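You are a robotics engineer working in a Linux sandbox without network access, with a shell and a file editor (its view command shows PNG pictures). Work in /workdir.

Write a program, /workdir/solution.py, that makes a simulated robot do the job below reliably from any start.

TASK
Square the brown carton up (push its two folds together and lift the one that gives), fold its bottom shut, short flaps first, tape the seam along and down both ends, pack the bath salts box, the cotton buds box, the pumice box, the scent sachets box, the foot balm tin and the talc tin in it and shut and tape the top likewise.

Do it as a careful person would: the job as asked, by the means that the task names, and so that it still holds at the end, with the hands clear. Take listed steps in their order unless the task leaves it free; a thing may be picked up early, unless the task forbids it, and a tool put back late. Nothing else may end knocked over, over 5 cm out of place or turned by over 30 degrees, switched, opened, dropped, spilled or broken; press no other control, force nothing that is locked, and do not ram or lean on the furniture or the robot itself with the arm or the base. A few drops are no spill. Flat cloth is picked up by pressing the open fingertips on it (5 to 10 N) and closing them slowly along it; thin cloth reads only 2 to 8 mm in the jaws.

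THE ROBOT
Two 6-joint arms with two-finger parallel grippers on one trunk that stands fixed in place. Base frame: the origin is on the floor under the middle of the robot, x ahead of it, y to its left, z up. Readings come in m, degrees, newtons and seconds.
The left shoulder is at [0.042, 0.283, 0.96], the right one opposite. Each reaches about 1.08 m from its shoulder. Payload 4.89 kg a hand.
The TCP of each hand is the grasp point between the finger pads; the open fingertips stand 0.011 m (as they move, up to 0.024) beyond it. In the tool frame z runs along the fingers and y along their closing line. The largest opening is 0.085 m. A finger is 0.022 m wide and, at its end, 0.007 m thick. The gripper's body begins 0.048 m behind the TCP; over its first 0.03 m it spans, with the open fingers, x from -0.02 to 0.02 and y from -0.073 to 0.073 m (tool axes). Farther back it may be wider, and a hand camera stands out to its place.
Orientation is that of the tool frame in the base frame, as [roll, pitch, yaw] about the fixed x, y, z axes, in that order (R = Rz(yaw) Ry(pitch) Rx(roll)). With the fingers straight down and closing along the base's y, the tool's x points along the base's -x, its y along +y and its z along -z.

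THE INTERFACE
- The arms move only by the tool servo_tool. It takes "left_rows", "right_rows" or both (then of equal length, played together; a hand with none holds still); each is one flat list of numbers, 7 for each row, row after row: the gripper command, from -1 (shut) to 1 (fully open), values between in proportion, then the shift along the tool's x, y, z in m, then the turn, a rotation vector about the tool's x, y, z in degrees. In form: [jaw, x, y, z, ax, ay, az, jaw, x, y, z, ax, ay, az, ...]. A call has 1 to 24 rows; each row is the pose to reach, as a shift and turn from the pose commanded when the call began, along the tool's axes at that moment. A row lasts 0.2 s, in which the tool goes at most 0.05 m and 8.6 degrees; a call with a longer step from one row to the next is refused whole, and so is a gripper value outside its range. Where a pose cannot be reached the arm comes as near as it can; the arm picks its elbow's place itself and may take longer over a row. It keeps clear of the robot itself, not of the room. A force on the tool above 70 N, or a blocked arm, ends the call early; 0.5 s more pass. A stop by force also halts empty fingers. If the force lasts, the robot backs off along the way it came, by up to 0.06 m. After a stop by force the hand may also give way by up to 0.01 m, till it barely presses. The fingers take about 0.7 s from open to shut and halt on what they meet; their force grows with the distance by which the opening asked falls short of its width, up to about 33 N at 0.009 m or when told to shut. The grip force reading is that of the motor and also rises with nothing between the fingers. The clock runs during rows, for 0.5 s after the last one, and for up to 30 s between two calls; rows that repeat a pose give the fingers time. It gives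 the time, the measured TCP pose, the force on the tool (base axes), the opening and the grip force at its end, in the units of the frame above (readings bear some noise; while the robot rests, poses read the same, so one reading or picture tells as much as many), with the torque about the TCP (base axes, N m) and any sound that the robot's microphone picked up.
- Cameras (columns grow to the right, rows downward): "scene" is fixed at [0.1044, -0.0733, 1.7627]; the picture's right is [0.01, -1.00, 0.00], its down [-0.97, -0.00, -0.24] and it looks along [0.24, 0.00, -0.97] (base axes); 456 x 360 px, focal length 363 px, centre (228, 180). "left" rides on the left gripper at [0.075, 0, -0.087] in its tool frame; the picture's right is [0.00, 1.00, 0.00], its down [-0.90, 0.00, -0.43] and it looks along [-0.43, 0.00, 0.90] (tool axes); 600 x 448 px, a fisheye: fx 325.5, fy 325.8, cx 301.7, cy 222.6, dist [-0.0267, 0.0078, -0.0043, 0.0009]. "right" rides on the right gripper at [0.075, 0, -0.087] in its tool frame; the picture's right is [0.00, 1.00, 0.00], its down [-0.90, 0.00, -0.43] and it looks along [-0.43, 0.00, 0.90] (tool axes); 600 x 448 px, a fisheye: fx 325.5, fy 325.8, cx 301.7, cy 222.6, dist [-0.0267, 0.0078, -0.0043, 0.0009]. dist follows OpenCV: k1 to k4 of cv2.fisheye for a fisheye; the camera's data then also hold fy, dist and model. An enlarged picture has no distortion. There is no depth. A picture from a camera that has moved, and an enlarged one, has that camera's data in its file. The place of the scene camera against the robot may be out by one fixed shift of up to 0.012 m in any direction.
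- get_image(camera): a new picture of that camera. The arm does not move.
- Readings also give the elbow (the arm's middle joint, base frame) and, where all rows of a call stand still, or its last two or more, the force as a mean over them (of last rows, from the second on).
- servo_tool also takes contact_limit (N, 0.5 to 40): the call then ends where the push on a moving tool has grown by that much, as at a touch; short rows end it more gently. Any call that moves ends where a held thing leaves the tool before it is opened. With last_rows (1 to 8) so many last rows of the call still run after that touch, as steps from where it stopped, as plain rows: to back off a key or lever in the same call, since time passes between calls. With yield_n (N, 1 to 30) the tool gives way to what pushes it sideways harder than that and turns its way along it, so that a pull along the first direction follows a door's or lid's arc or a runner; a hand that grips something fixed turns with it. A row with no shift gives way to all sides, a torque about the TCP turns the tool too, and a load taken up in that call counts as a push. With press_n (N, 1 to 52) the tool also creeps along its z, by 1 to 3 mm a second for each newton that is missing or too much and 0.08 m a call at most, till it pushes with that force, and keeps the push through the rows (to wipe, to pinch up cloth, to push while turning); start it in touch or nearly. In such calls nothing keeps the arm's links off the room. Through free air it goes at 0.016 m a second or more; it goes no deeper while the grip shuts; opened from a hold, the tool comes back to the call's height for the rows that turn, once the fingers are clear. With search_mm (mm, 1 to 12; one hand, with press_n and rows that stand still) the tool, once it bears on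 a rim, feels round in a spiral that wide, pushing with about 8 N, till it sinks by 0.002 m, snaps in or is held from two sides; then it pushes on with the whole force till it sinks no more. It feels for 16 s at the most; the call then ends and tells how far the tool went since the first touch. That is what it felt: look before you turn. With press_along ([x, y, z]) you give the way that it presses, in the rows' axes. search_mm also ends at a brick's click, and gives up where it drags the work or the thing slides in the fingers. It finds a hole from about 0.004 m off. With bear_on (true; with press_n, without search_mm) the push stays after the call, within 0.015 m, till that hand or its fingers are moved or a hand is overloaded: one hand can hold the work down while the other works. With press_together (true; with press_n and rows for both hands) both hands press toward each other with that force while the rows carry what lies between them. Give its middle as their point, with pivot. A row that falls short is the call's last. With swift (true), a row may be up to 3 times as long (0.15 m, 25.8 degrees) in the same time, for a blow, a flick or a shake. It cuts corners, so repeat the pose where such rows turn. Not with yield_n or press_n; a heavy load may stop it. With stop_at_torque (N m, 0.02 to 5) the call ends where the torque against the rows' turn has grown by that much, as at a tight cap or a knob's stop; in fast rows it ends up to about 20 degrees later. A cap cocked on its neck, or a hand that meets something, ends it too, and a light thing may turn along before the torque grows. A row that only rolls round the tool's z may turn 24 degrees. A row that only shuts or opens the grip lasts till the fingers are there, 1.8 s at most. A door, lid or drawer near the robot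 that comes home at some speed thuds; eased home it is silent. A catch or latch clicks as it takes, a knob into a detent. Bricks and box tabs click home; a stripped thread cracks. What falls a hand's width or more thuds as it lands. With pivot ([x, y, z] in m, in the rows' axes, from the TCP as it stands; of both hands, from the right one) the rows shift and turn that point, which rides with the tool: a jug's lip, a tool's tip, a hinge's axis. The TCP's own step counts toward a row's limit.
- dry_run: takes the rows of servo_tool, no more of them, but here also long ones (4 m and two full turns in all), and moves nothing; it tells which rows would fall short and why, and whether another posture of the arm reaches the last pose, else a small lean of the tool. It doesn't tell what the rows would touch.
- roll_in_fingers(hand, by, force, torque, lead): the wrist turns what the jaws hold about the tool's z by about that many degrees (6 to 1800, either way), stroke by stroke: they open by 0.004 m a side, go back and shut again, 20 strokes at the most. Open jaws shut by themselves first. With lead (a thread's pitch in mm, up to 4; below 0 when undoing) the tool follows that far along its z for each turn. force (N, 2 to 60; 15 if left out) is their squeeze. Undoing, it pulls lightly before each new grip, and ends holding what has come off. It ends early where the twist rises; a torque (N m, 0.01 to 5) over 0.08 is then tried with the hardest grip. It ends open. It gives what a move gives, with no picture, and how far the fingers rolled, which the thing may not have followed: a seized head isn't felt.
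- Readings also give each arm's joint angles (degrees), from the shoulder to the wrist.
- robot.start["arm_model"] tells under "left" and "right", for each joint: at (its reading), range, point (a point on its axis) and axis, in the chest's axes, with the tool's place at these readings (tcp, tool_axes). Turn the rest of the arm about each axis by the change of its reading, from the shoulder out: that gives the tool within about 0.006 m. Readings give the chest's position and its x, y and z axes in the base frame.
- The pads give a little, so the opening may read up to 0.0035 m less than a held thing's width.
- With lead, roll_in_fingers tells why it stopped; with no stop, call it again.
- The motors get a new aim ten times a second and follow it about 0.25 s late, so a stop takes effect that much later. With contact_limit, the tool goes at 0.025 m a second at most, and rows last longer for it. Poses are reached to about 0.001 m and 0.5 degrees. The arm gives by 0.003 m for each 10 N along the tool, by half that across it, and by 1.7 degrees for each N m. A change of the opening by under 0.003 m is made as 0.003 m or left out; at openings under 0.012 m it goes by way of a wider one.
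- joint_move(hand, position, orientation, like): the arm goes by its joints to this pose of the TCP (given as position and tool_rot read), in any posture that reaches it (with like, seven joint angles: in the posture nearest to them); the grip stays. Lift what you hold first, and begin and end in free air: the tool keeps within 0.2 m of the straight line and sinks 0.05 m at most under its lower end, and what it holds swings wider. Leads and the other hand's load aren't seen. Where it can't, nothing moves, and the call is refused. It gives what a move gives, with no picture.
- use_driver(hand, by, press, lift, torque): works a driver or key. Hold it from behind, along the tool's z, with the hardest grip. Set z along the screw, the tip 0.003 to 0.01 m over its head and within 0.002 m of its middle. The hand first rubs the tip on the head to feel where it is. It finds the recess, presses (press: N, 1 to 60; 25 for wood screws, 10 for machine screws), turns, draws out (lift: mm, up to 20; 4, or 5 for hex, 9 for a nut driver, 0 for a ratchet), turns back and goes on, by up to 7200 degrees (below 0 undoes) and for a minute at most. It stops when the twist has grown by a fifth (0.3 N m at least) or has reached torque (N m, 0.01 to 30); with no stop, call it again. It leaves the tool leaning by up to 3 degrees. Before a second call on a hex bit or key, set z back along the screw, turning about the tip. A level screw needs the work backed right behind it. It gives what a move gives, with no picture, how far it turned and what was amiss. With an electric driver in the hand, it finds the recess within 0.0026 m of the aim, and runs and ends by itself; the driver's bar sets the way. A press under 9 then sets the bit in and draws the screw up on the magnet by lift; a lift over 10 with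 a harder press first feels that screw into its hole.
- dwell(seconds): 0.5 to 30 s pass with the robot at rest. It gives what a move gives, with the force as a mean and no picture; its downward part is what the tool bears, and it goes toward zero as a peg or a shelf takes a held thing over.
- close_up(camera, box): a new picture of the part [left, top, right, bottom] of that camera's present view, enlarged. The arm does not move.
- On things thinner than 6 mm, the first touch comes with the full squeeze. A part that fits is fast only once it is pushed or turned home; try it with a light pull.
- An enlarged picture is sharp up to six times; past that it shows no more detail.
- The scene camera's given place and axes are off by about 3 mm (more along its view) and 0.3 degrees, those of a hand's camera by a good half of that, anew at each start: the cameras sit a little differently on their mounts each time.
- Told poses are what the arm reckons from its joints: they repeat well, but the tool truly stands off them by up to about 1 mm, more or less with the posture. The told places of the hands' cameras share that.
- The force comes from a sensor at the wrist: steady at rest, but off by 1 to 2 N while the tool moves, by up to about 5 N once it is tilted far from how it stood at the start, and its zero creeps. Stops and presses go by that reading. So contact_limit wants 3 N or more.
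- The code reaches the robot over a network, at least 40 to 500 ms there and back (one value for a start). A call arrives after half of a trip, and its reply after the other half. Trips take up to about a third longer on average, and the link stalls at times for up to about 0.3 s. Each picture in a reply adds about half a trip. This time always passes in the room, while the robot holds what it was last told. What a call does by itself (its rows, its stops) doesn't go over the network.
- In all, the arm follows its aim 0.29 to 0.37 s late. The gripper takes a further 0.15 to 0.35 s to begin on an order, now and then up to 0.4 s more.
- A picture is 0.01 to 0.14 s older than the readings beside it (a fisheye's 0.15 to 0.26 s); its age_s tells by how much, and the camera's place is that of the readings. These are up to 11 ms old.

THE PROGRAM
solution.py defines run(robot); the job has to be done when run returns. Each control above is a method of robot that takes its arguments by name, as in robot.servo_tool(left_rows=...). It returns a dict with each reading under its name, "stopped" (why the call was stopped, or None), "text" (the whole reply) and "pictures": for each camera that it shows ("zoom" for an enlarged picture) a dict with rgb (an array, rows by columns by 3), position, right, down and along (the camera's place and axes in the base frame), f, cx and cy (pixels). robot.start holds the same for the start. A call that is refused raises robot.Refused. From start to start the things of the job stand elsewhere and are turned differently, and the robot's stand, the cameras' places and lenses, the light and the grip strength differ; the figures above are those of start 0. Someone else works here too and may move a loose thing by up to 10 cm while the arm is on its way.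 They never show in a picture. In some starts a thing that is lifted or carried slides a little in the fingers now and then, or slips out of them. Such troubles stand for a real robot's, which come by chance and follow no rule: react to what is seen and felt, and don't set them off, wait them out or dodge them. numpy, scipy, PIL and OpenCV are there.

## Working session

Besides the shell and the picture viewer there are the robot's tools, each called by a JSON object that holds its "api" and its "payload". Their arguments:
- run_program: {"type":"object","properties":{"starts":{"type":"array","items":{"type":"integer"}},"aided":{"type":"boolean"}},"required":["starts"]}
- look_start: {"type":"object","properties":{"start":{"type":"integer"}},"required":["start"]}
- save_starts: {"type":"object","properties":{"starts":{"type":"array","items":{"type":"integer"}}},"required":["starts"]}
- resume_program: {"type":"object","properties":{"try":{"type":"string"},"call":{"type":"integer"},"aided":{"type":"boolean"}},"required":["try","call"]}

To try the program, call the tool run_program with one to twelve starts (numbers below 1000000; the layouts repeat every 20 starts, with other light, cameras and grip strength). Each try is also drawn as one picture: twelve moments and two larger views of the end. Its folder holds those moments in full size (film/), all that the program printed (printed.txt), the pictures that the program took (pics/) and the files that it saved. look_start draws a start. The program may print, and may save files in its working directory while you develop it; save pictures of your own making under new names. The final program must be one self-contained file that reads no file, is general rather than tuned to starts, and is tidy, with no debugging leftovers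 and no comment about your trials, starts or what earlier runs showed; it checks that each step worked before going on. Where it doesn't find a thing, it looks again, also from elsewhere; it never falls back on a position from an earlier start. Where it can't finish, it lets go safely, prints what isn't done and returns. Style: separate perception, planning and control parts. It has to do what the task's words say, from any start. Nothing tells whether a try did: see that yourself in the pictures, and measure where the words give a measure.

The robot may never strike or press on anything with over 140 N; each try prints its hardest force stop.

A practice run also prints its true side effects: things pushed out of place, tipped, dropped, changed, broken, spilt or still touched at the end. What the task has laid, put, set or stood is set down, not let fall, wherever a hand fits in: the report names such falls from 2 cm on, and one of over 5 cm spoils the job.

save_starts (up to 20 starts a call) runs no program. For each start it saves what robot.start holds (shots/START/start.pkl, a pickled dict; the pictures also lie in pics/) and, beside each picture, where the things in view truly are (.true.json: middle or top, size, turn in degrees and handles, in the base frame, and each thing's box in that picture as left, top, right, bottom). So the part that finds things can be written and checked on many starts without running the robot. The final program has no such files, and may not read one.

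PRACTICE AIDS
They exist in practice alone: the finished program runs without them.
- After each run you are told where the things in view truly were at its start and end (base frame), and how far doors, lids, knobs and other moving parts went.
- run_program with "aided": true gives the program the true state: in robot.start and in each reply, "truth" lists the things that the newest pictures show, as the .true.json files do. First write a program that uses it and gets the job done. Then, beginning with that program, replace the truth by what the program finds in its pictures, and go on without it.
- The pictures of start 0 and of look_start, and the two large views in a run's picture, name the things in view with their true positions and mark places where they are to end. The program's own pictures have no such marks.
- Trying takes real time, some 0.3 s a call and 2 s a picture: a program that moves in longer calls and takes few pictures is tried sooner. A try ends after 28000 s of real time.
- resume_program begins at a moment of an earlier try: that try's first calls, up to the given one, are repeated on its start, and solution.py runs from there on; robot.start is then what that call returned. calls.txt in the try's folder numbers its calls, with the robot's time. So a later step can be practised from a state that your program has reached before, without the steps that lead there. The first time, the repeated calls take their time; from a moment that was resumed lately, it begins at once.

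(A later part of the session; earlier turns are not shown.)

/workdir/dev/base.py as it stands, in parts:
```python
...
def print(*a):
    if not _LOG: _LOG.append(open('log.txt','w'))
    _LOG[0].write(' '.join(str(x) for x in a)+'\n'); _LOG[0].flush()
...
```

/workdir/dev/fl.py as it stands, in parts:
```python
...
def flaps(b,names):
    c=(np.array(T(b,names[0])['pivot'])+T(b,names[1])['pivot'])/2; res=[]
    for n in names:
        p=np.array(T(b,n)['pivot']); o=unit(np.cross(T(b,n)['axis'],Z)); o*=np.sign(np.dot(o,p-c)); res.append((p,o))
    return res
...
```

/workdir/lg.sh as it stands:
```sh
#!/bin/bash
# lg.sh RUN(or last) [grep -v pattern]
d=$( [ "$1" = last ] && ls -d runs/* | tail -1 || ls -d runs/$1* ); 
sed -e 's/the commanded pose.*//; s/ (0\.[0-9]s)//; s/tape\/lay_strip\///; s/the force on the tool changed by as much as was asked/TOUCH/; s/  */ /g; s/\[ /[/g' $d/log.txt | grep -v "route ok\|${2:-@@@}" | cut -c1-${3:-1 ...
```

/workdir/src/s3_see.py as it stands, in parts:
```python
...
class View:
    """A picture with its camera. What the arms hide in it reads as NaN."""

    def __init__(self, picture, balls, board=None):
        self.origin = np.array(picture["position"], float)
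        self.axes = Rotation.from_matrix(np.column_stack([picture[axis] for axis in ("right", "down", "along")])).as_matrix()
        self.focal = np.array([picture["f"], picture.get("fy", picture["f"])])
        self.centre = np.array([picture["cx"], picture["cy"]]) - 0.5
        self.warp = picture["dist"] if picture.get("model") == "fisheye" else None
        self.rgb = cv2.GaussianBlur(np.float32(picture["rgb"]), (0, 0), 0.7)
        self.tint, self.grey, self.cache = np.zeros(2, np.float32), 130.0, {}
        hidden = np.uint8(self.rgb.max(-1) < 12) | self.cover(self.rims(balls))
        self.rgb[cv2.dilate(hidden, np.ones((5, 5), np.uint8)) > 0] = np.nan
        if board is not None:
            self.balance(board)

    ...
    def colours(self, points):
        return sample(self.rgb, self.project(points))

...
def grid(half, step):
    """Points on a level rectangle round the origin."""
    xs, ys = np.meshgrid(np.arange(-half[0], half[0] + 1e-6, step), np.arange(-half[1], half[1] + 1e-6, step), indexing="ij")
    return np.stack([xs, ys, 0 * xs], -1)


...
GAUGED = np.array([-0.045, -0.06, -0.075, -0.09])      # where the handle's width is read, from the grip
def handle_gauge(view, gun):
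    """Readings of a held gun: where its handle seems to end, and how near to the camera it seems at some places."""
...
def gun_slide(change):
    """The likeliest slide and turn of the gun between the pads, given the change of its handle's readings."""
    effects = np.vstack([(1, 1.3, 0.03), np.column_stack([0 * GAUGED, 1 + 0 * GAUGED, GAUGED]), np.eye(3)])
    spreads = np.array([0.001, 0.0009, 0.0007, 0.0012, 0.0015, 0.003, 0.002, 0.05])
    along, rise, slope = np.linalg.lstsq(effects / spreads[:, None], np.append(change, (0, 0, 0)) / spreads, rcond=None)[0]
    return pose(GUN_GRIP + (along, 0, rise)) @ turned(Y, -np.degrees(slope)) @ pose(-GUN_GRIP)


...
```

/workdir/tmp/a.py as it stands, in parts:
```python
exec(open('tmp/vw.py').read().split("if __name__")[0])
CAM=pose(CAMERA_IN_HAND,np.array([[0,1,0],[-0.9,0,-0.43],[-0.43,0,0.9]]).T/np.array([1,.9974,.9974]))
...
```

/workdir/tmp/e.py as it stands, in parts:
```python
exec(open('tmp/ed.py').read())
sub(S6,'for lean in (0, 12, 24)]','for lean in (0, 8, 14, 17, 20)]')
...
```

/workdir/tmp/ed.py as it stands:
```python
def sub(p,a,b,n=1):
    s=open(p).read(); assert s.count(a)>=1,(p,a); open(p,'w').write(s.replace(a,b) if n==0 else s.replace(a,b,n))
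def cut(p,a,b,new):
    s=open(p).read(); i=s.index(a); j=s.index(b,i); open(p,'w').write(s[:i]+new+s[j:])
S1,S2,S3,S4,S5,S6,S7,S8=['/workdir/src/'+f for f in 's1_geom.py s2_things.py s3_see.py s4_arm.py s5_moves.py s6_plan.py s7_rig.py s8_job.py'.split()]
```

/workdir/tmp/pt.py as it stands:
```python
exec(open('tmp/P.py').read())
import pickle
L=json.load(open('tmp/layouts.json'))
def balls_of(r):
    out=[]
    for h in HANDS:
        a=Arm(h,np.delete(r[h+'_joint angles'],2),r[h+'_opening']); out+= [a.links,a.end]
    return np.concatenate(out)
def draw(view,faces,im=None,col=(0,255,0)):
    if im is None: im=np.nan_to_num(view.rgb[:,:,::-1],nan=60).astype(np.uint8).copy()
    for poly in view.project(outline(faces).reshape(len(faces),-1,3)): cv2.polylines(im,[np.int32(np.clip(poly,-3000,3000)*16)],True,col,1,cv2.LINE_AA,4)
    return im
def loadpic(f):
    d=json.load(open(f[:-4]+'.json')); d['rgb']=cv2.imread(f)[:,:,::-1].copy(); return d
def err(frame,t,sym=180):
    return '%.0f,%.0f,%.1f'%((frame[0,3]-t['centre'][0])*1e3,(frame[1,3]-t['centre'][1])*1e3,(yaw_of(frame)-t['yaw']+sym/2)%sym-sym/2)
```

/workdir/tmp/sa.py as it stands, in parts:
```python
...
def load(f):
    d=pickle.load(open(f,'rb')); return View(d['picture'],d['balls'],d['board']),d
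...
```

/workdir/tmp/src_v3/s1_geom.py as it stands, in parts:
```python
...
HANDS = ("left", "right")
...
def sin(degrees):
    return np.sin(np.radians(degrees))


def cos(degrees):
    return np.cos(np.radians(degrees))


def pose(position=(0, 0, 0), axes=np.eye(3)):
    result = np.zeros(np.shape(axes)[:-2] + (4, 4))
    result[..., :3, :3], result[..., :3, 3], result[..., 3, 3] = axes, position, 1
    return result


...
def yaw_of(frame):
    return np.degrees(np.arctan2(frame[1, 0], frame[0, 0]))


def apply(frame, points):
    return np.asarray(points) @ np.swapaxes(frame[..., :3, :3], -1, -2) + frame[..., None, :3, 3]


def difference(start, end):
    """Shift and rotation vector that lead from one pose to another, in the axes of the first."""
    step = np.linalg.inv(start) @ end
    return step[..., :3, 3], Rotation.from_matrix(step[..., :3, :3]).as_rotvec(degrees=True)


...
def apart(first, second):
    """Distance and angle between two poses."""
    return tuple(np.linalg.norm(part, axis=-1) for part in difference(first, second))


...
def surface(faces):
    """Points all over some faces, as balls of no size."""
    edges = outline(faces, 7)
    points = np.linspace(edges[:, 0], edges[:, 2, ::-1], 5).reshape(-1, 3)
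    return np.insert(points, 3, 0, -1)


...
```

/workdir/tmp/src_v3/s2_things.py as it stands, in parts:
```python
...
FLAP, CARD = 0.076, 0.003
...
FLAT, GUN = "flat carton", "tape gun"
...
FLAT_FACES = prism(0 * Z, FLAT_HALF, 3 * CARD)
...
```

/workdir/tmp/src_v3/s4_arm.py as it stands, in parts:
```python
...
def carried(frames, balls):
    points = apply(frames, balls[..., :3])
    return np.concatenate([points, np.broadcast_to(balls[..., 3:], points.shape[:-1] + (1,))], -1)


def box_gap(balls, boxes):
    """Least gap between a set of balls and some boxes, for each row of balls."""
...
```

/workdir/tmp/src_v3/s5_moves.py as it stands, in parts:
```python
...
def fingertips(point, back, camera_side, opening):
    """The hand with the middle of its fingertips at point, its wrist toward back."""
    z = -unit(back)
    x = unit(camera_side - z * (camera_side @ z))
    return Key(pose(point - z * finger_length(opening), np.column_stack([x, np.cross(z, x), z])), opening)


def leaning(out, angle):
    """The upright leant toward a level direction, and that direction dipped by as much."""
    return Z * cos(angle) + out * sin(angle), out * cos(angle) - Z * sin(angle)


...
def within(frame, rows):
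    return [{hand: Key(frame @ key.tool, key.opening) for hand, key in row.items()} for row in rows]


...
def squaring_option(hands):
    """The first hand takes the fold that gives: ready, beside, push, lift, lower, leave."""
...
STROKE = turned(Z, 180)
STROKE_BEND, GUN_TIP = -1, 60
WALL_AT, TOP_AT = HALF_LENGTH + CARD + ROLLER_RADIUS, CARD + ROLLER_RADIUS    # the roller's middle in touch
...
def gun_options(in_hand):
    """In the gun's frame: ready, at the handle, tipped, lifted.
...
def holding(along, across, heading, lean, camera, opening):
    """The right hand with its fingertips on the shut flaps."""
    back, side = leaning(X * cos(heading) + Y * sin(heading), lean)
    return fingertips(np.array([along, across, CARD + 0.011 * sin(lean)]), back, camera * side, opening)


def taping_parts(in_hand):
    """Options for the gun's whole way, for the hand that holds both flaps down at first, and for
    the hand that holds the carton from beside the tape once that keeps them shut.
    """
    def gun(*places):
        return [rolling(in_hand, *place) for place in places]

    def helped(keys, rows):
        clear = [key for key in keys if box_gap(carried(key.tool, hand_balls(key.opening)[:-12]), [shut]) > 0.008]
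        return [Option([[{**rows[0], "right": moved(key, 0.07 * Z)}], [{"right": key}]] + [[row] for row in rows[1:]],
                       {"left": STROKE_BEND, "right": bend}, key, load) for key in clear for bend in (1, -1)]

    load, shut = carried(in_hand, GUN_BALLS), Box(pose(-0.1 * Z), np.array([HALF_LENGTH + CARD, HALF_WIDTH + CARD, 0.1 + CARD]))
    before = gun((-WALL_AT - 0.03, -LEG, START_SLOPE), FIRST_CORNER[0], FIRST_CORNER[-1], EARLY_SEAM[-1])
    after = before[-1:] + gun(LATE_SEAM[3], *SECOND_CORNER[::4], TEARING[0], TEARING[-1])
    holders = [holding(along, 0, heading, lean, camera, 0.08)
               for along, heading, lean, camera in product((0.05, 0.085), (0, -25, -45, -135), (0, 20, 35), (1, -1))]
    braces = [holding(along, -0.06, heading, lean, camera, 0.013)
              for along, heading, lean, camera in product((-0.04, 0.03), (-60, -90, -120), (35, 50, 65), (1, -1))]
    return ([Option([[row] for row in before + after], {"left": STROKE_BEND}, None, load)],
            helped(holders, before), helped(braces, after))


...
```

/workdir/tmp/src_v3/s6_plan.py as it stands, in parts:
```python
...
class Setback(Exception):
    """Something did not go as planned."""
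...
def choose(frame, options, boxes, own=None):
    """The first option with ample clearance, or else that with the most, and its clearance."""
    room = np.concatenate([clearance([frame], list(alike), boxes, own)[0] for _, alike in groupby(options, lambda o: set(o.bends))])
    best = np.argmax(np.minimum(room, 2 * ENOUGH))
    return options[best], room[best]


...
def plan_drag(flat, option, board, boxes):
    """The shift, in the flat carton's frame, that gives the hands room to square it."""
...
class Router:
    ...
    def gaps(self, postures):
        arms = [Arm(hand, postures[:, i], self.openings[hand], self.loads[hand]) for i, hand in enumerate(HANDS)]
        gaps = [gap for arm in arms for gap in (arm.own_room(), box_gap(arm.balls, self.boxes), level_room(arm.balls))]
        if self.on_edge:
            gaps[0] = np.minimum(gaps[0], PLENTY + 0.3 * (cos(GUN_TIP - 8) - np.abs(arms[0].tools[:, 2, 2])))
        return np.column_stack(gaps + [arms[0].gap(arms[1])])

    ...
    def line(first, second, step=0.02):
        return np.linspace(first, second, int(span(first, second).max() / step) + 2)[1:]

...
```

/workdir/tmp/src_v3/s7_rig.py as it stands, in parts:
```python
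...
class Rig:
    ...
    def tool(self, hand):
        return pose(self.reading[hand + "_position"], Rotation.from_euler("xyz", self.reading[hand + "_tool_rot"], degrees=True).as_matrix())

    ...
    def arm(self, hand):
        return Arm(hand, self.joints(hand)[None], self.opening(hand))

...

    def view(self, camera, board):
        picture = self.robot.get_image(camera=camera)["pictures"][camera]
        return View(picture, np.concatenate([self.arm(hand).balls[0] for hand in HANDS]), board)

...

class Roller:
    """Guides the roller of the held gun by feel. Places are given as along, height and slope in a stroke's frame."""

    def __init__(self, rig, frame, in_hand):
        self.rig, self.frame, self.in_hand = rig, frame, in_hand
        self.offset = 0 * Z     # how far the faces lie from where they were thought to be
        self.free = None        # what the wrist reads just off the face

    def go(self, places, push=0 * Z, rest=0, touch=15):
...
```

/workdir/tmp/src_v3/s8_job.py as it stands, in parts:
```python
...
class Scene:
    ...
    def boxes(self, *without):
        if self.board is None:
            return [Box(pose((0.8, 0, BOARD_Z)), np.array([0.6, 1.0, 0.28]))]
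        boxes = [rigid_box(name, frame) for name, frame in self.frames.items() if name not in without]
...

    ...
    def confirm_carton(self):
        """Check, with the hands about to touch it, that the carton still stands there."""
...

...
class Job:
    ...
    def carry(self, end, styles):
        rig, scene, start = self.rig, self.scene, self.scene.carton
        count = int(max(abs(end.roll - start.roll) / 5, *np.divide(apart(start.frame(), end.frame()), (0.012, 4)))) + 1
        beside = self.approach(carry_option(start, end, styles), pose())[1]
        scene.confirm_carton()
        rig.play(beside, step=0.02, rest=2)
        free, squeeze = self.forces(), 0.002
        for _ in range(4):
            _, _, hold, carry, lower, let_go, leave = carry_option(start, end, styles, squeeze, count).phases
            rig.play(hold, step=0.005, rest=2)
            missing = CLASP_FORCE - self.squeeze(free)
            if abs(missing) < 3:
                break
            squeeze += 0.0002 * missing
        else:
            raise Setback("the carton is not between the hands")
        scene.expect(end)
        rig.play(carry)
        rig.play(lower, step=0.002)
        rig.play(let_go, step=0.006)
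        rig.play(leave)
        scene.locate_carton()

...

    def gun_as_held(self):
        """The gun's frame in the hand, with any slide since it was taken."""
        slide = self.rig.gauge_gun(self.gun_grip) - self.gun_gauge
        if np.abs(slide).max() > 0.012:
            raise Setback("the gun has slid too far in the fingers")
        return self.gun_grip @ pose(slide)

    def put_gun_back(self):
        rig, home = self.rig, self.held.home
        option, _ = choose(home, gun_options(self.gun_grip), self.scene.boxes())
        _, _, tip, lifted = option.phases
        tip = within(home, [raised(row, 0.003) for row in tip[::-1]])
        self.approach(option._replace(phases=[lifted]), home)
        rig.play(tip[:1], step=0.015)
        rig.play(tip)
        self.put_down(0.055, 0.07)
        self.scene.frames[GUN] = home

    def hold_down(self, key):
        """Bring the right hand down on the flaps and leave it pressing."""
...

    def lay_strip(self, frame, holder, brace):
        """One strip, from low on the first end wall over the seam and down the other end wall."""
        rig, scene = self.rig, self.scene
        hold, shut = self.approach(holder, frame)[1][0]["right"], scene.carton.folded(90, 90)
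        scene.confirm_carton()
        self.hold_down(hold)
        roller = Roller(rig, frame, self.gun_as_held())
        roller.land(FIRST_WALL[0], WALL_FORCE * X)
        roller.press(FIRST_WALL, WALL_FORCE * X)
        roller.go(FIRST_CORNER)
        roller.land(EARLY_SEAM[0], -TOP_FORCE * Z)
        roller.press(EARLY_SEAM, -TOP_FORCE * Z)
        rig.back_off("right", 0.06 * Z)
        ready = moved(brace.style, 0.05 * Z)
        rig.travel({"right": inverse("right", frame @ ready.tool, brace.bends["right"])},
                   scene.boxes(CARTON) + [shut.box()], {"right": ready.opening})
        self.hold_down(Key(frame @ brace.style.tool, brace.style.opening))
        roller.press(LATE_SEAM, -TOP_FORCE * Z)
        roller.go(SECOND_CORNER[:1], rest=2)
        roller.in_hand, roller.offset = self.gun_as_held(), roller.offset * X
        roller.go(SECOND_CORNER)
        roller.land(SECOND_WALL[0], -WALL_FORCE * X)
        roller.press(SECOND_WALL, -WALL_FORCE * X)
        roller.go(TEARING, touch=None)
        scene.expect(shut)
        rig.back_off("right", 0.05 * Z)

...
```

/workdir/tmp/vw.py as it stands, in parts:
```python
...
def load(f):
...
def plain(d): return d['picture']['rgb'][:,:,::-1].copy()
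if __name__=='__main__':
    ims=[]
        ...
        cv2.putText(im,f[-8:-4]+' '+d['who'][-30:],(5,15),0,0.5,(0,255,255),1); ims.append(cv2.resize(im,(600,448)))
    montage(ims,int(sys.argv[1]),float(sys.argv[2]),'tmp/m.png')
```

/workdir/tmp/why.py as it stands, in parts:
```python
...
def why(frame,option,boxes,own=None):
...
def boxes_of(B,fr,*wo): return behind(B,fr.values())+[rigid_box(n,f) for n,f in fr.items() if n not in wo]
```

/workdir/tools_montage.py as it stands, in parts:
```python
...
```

```bash
cd /workdir; python3 - <<'E'
exec(open('tmp/ed.py').read())
sub(S3,'''    spreads = np.array([0.001, 0.0009, 0.0007, 0.0012, 0.0015, 0.003, 0.002, 0.05])
''','''    spreads = np.array([0.001] + [0.002] * len(GAUGED) + [0.0015, 0.0015, 0.08])
''')
cut(S7,'    def view(self, camera, board):','class Roller:','''    def picture(self, camera):
        return self.robot.get_image(camera=camera)["pictures"][camera]

    def view(self, camera, board):
        return View(self.picture(camera), np.concatenate([self.arm(hand).balls[0] for hand in HANDS]), board)

    def gauge_gun(self, in_hand):
        """The readings of where the gun sits in the left hand."""
        return handle_gauge(View(self.picture("left")), self.tool("left") @ in_hand)


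''')
sub(S3,'def __init__(self, picture, balls, board=None):','def __init__(self, picture, balls=np.zeros((0, 4)), board=None):')
cut(S8,'    def gun_as_held(self):','        tip = within(home','''    def gun_as_held(self):
        """The gun's frame in the hand, with any slide since it was taken."""
        return self.gun_grip @ gun_slide(self.rig.gauge_gun(self.gun_grip) - self.gun_gauge)

    def put_gun_back(self):
        rig, home = self.rig, self.held.home
        option, _ = choose(home, gun_options(self.gun_as_held()), self.scene.boxes())
        _, _, tip, lifted = option.phases
''')
sub(S8,'''        scene.confirm_carton()
        self.hold_down(hold)
        roller = Roller(rig, frame, self.gun_as_held())
''','''        roller = Roller(rig, frame, self.gun_as_held())
        if apart(self.gun_grip, roller.in_hand)[1] > 9:
            raise Setback("the gun has turned too far in the fingers")
        scene.confirm_carton()
        self.hold_down(hold)
''')
sub(S8,'''        roller.in_hand, roller.offset = self.gun_as_held(), roller.offset * X
''','''        roller.in_hand = roller.in_hand @ pose(X * difference(roller.in_hand, self.gun_as_held())[0])
        roller.offset = roller.offset * X
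''')
sub(S5,'''    """The right hand with its fingertips on the shut flaps."""
    back, side = leaning(X * cos(heading) + Y * sin(heading), lean)
    return fingertips(np.array([along, across, CARD + 0.011 * sin(lean)]), back, camera * side, opening)
''','''    """The right hand with the lowest edges of its fingertips on the shut flaps."""
    back, side = leaning(X * cos(heading) + Y * sin(heading), lean)
    return fingertips(np.array([along, across, CARD]) - 0.011 * side, back, camera * side, opening)
''')
sub(S5,'''    holders = [holding(along, 0, heading, lean, camera, 0.08)
               for along, heading, lean, camera in product((0.05, 0.085), (0, -25, -45, -135), (0, 20, 35), (1, -1))]
    braces = [holding(along, -0.06, heading, lean, camera, 0.013)
''','''    holders = [holding(along + 0.04 * sin(heading), 0, heading, lean, camera, 0.082)
               for heading, along, lean, camera in product((0, -25, -45, -135), (0.06, 0.095), (0, 20, 35), (1, -1))]
    braces = [holding(along, -0.067, heading, lean, camera, 0.013)
''')
sub(S5,'STROKE_BEND, GUN_TIP = -1, 60','STROKE_BEND, GUN_TIP = -1, 65')
sub(S6,'cos(GUN_TIP - 8)','cos(GUN_TIP - 3)')
E
./lg.sh 043_start3 "@@@" 150 | sed -n '/STEP 1/,/SETBACK/p' | cut -c1-150; cat fk.sh
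```

```text
14 25 === STEP 1
17 32 near sup 0.85 flat carton [450.8 251.4] 78.1
17 32 search sup 0.91 flat carton [450.9 251.4] 78.2
19 38 square/drag l z785 e0.3 F[0.5 0.3 1. ] T[-0.5 0.6 0. ] o51.2 g0
20 40 MSG stopped in row 6 (left hand): TOUCH; 
20 40 square/drag l z781 e0.0 F[0.1 0. 0.2] T[-0.4 0.1 -0.1] o51.2 g0
22 45 square/drag l z781 e1.6 F[2.9 2.7 7.4] T[-0.1 -0.2 0.4] o51.6 g2
23 48 square/drag/back_off l z819 e2.7 F[-0.1 0.2 0.2] T[-0.2 -0.1 0. ] o56.4 g0
27 55 near sup 0.80 flat carton [425.4 226.3] -101.3
27 55 search sup 0.85 flat carton [425.5 226.3] 78.7
30 64 square/drag l z786 e1.1 F[0.1 0.5 0.2] T[-0.5 0.3 0. ] o51.2 g0
31 65 MSG stopped in row 4 (left hand): TOUCH; 
31 65 square/drag l z781 e0.0 F[0.1 0.2 0.5] T[-0.5 0. 0. ] o51.2 g0
33 69 square/drag l z781 e0.0 F[-1. 0.6 8.6] T[-0.3 1.1 0. ] o51.6 g1
34 72 square/drag/back_off l z819 e2.4 F[-0.2 0.6 -0.3] T[-1.1 -0.2 -0.1] o56.4 g0
38 78 near sup 0.86 flat carton [425.3 226.3] -101.2
38 78 search sup 0.88 flat carton [425.2 226.3] 78.7
41 87 square/drag l z786 e0.1 F[0.6 0.4 0.1] T[-0.5 1. 0.1] o51.2 g0
42 89 MSG stopped in row 5 (left hand): TOUCH; 
42 89 square/drag l z781 e0.0 F[0.8 -0.3 0.5] T[0.1 1.2 0. ] o51.2 g0
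44 93 square/drag l z781 e0.0 F[-0.5 0.3 6.3] T[0.1 1.1 0.1] o51.6 g1
45 96 square/drag/back_off l z819 e2.5 F[0.4 0.2 0.2] T[-0.3 0.6 0.1] o56.4 g0
49 102 near sup 0.86 flat carton [425.6 226.3] -101.3
49 102 search sup 0.88 flat carton [425.5 226.2] 78.7
49 102 SETBACK <run_path>.Setback: the arms have no room ['square', 'pick_option']
#!/bin/bash
export OMP_NUM_THREADS=1 OPENBLAS_NUM_THREADS=1
timeout 570 python3 tmp/fake.py $1 > tmp/f1.txt 2>&1 &  timeout 570 python3 tmp/fake.py $2 > tmp/f2.txt 2>&1; wait
cat tmp/f1.txt tmp/f2.txt | grep -v "room 2[0-9]\|room 1[0-9]\|^  File\|^    [a-z~^]\| drag \[" | cut -c1-170 | head -${3:-100}
```

View /workdir/runs/043_start3/film.png

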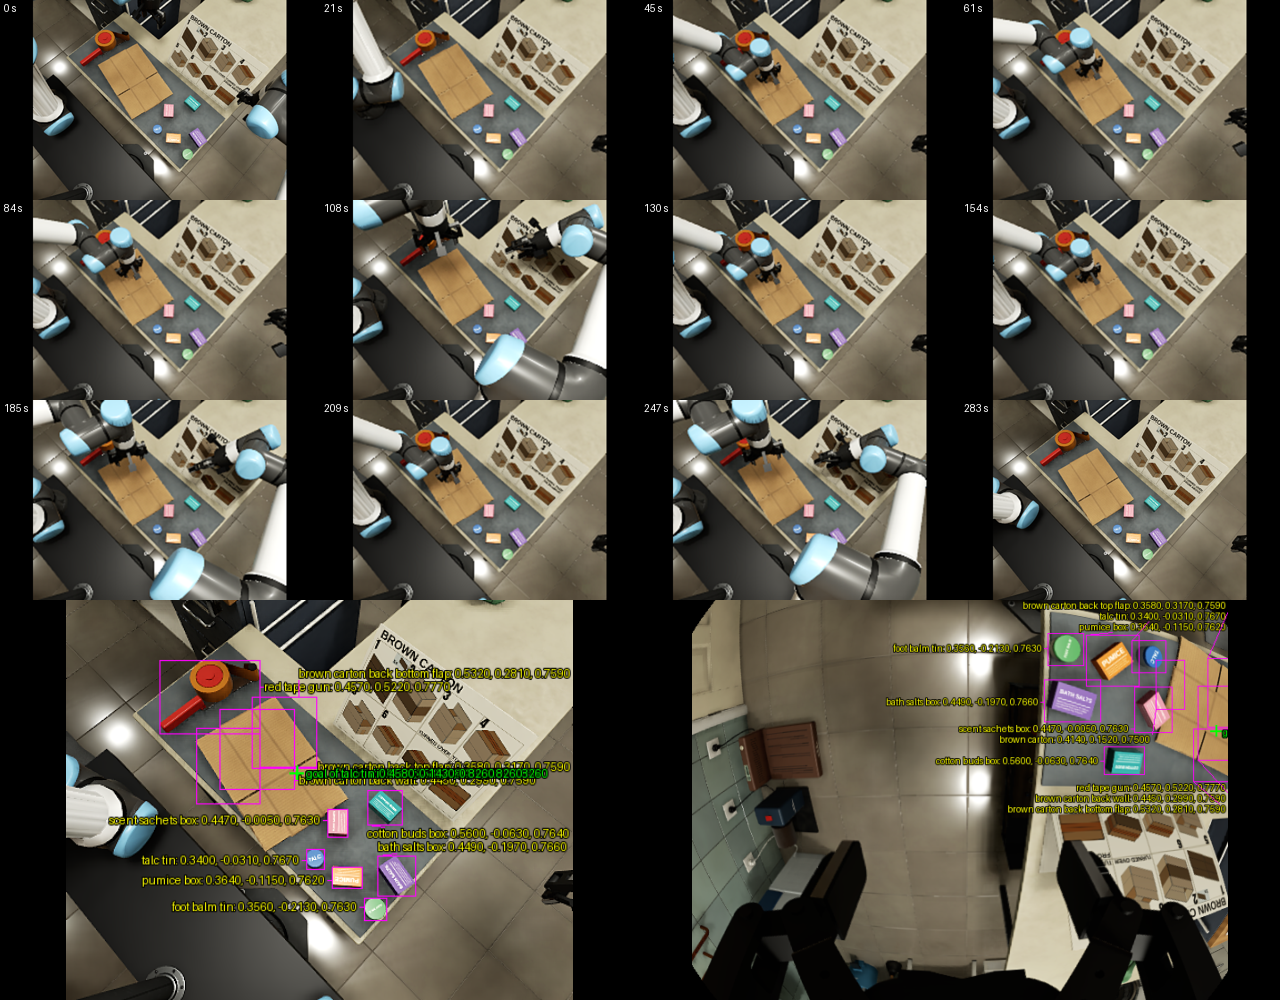

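```bash
cd /workdir; cat > tmp/r2.py <<'E'
exec(open('tmp/why.py').read())
import pickle
d=pickle.load(open('runs/043_start3/v0049.pkl','rb')); B=d['board']; fr=d['frames']; flat=fr[FLAT]; print(list(fr), 'board',B[:2,3],yaw_of(B))
for n,f in fr.items(): g=np.linalg.inv(flat)@f; print(n,np.int32(g[:2,3]*1e3),int(yaw_of(g)))
print('flat on board',(np.linalg.inv(B)@flat)[:2,3],yaw_of(np.linalg.inv(B)@flat))
bx=boxes_of(B,fr,FLAT); o=squaring_option(HANDS[::-1]); print([len(p) for p in o.phases], plan_drag(flat,o,B,bx))
for x in (-0.02,-0.01,0,0.01):
  for y in (-0.02,0,0.02,0.04):
    f=flat@pose((x,y,0)); print(x,y,why(f,o,bx),'| flat %.0f'%(1e3*box_gap(carried(f,surface(FLAT_FACES)),bx)))
E
python3 tmp/r2.py
```

```text
['flat carton', 'tape gun', 'bath salts box', 'cotton buds box', 'pumice box', 'scent sachets box', 'foot balm tin', 'talc tin'] board [0.455 0.194] 0.07494496006458849
flat carton [0 0] 0
tape gun [-293  -25] 99
bath salts box [410 107] 179
cotton buds box [256 188] -170
pumice box [348   7] -128
scent sachets box [221  67] 142
foot balm tin [444  18] 98
talc tin [268 -32] 101
flat on board [-0.03   0.033] -101.36655177481659
[1, 1, 1, 45, 26, 3] [-0.  0. -0.]
-0.02 -0.02 l:box2@1 -14 | flat 5
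-0.02 0 l:box2@1 -14, r:box6@9 12 | flat 8
-0.02 0.02 l:box2@1 -14, r:box6@9 -4 | flat 11
-0.02 0.04 r:box6@9 -16, l:box2@1 -11 | flat 6
-0.01 -0.02 l:box2@1 -11 | flat 9
-0.01 0 l:box2@1 -8, r:box6@9 5 | flat 13
-0.01 0.02 r:box6@1 -7, l:box2@1 -4 | flat 10
-0.01 0.04 r:box6@9 -19, l:box2@1 -1 | flat 8
0 -0.02 l:box2@1 -1, r:box6@9 15 | flat 3
0 0 r:box6@9 -1, l:box2@1 2 | flat 5
0 0.02 r:box6@1 -13, l:box2@1 6 | flat 4
0 0.04 r:box6@8 -19, l:box2@1 9 | flat 5
0.01 -0.02 l:box2@1 9, r:box6@9 10 | flat -3
0.01 0 r:box6@9 -7, l:box2@1 12 | flat -2
0.01 0.02 r:box6@9 -19, l:box2@1 15 | flat -3
0.01 0.04 r:box6@9 -19, l:box2@1 19 | flat -3
```

```bash
cd /workdir; cat > tmp/r3.py <<'E'
import sys; sys.argv=['x']
exec(open('tmp/vw.py').read().split("if __name__")[0])
ims=[]
for f in ('runs/043_start4/v0086.pkl','runs/043_start4/v0085.pkl'):
    d=load(f); G=d['frames'][GUN]; v=View(d['picture'])
    for z in (0.025,0.0):
        P=apply(G@pose(z*Z),grid((0.17,0.09),0.0005)); im=np.nan_to_num(v.colours(P)).transpose(1,0,2)[::-1,:,::-1]
        im=np.ascontiguousarray(np.uint8(255*(im/255)**0.6))
        for x in range(-160,161,20): cv2.line(im,(340+2*x,0),(340+2*x,8),(0,255,0)); cv2.putText(im,str(x),(325+2*x,20),0,0.3,(0,255,0))
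        for y in range(-80,81,20): cv2.line(im,(0,180-2*y),(680,180-2*y),(0,160,0)); cv2.putText(im,str(y),(2,178-2*y),0,0.3,(0,255,0))
        ims.append(im)
cv2.imwrite('tmp/m.png',np.vstack([np.hstack(ims[:2]),np.hstack(ims[2:])]))
E
python3 tmp/r3.py
```

```text
Traceback (most recent call last):
  File "/workdir/tmp/r3.py", line 5, in <module>
    d=load(f); G=d['frames'][GUN]; v=View(d['picture'])
  File "<string>", line 5, in load
FileNotFoundError: [Errno 2] No such file or directory: 'runs/043_start4/v0085.pkl'
```

View /workdir/tmp/m.png

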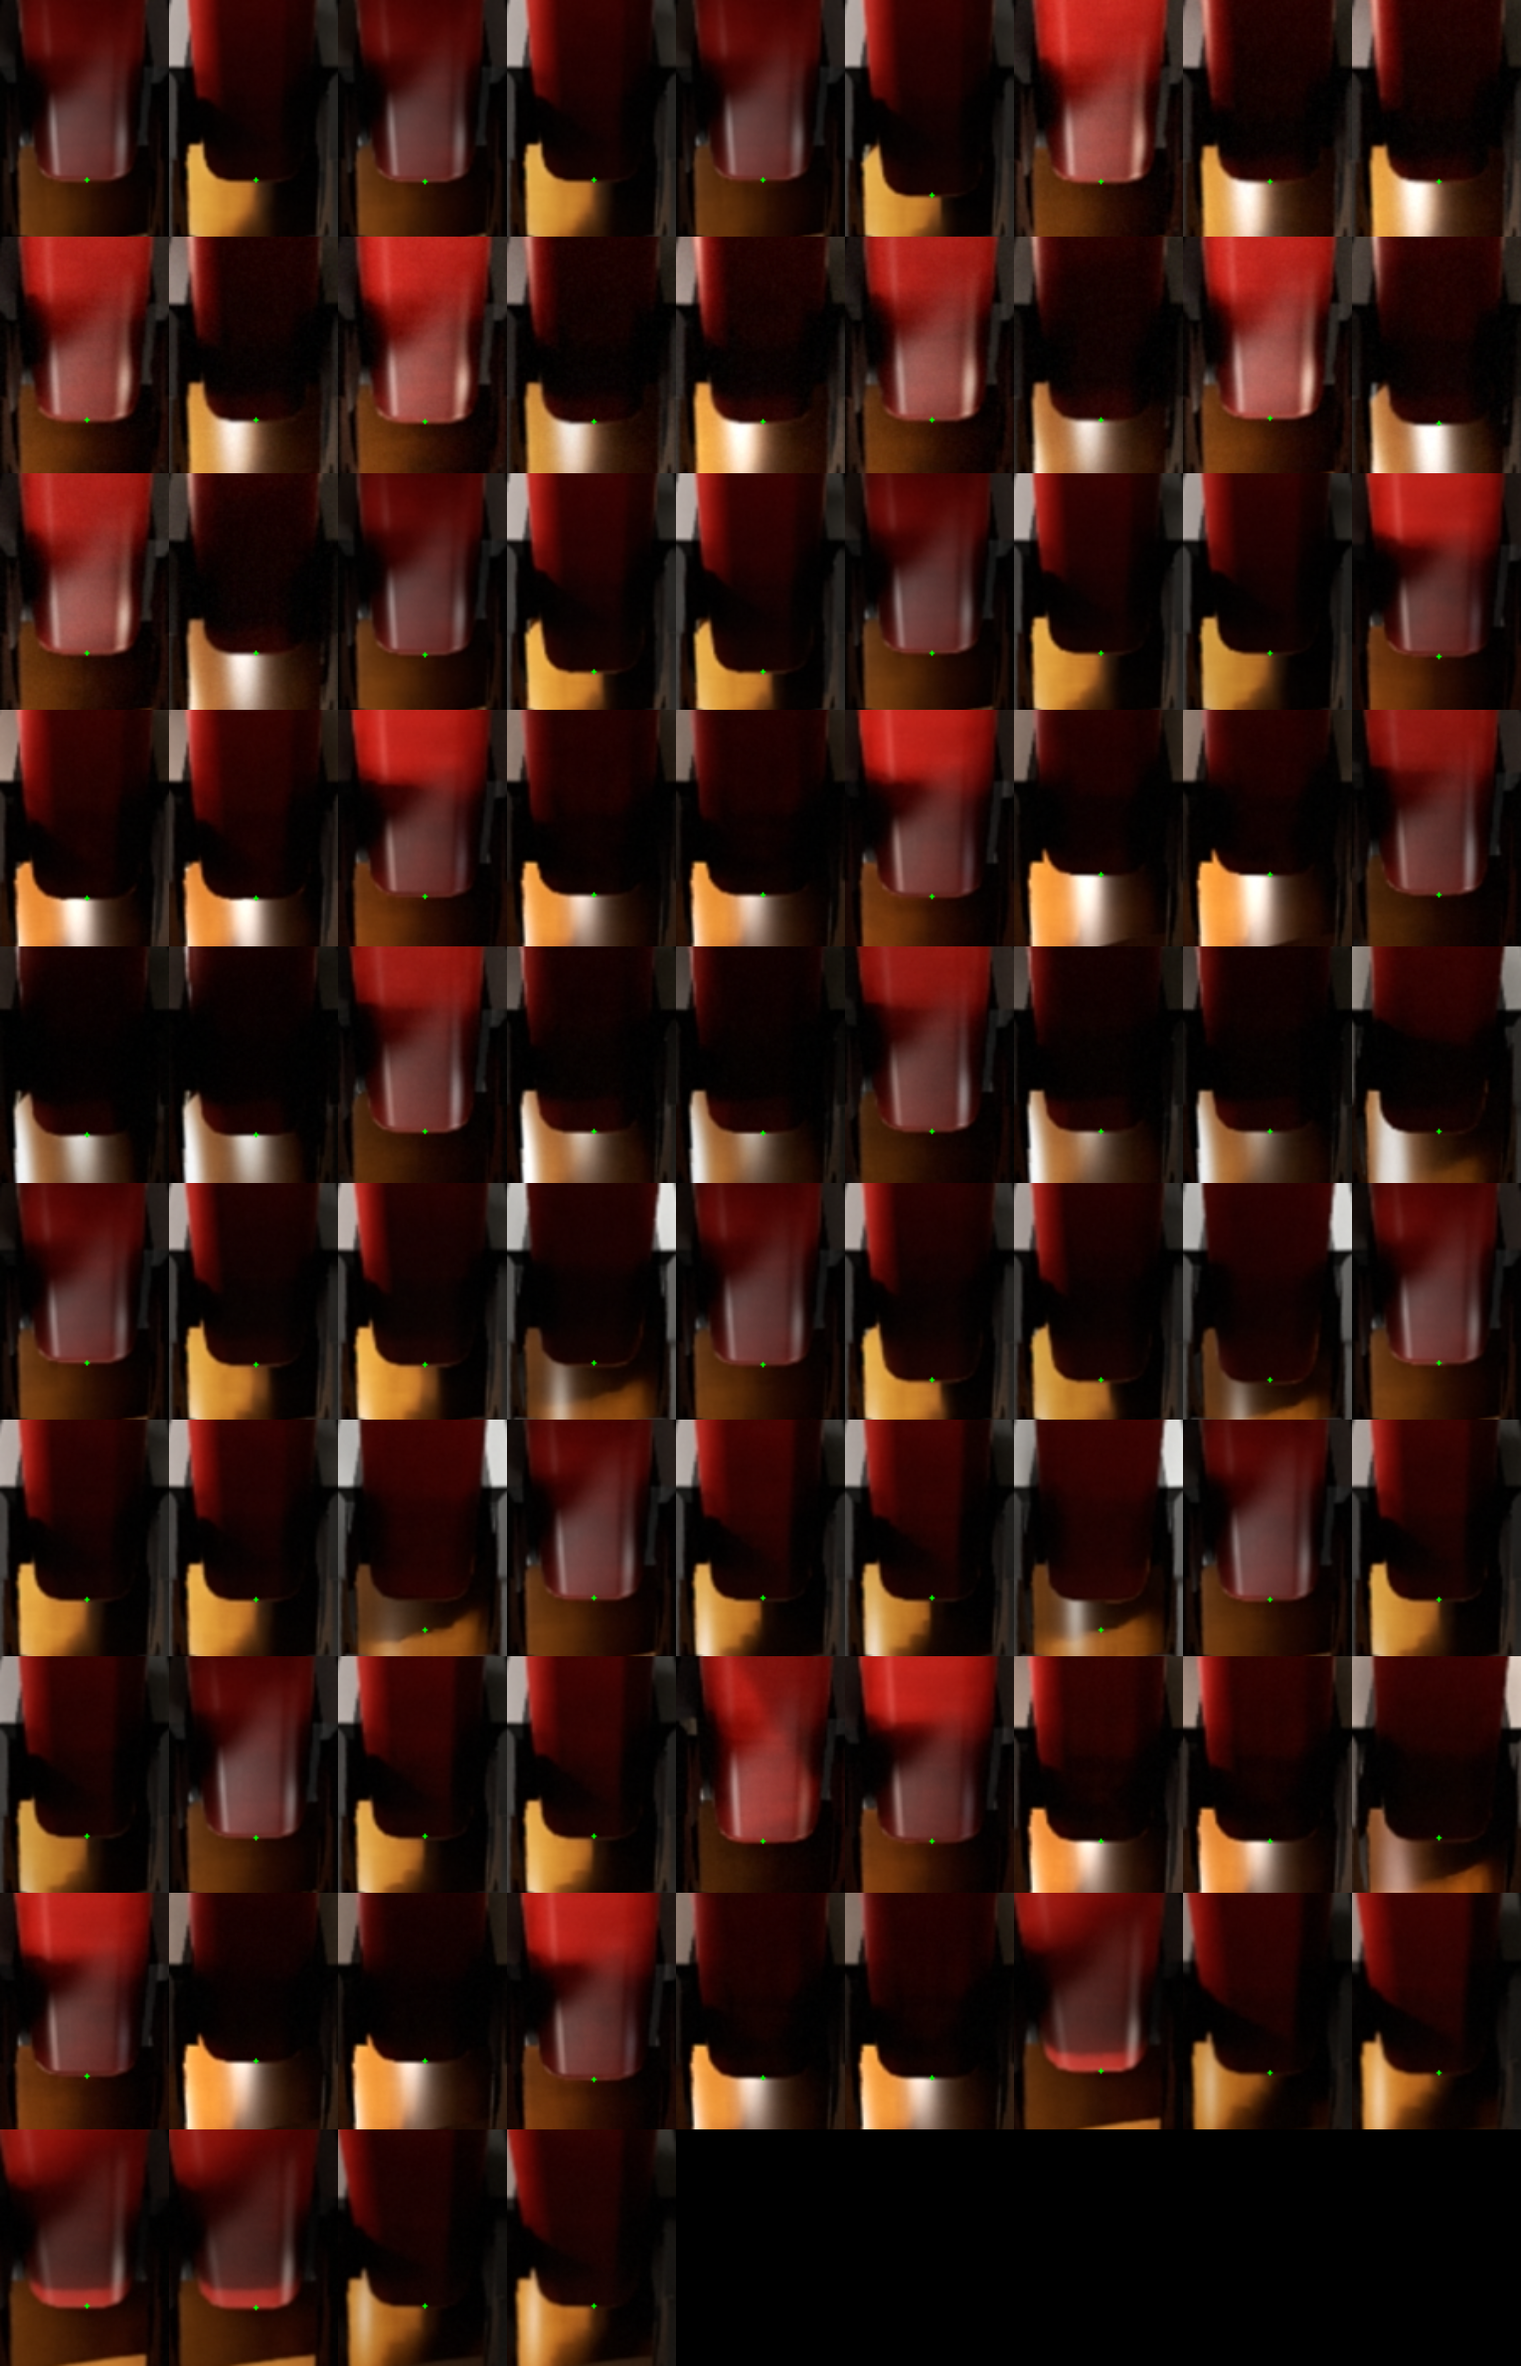

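```bash
cd /workdir; rm -f tmp/m.png tmp/m2.png; ls runs/043_start4/v008*; sed -i 's/v0085/v0084/' tmp/r3.py; python3 tmp/r3.py && echo ok
```

```text
runs/043_start4/v0081.pkl
runs/043_start4/v0082.pkl
runs/043_start4/v0084.pkl
runs/043_start4/v0086.pkl
runs/043_start4/v0088.pkl
ok
```

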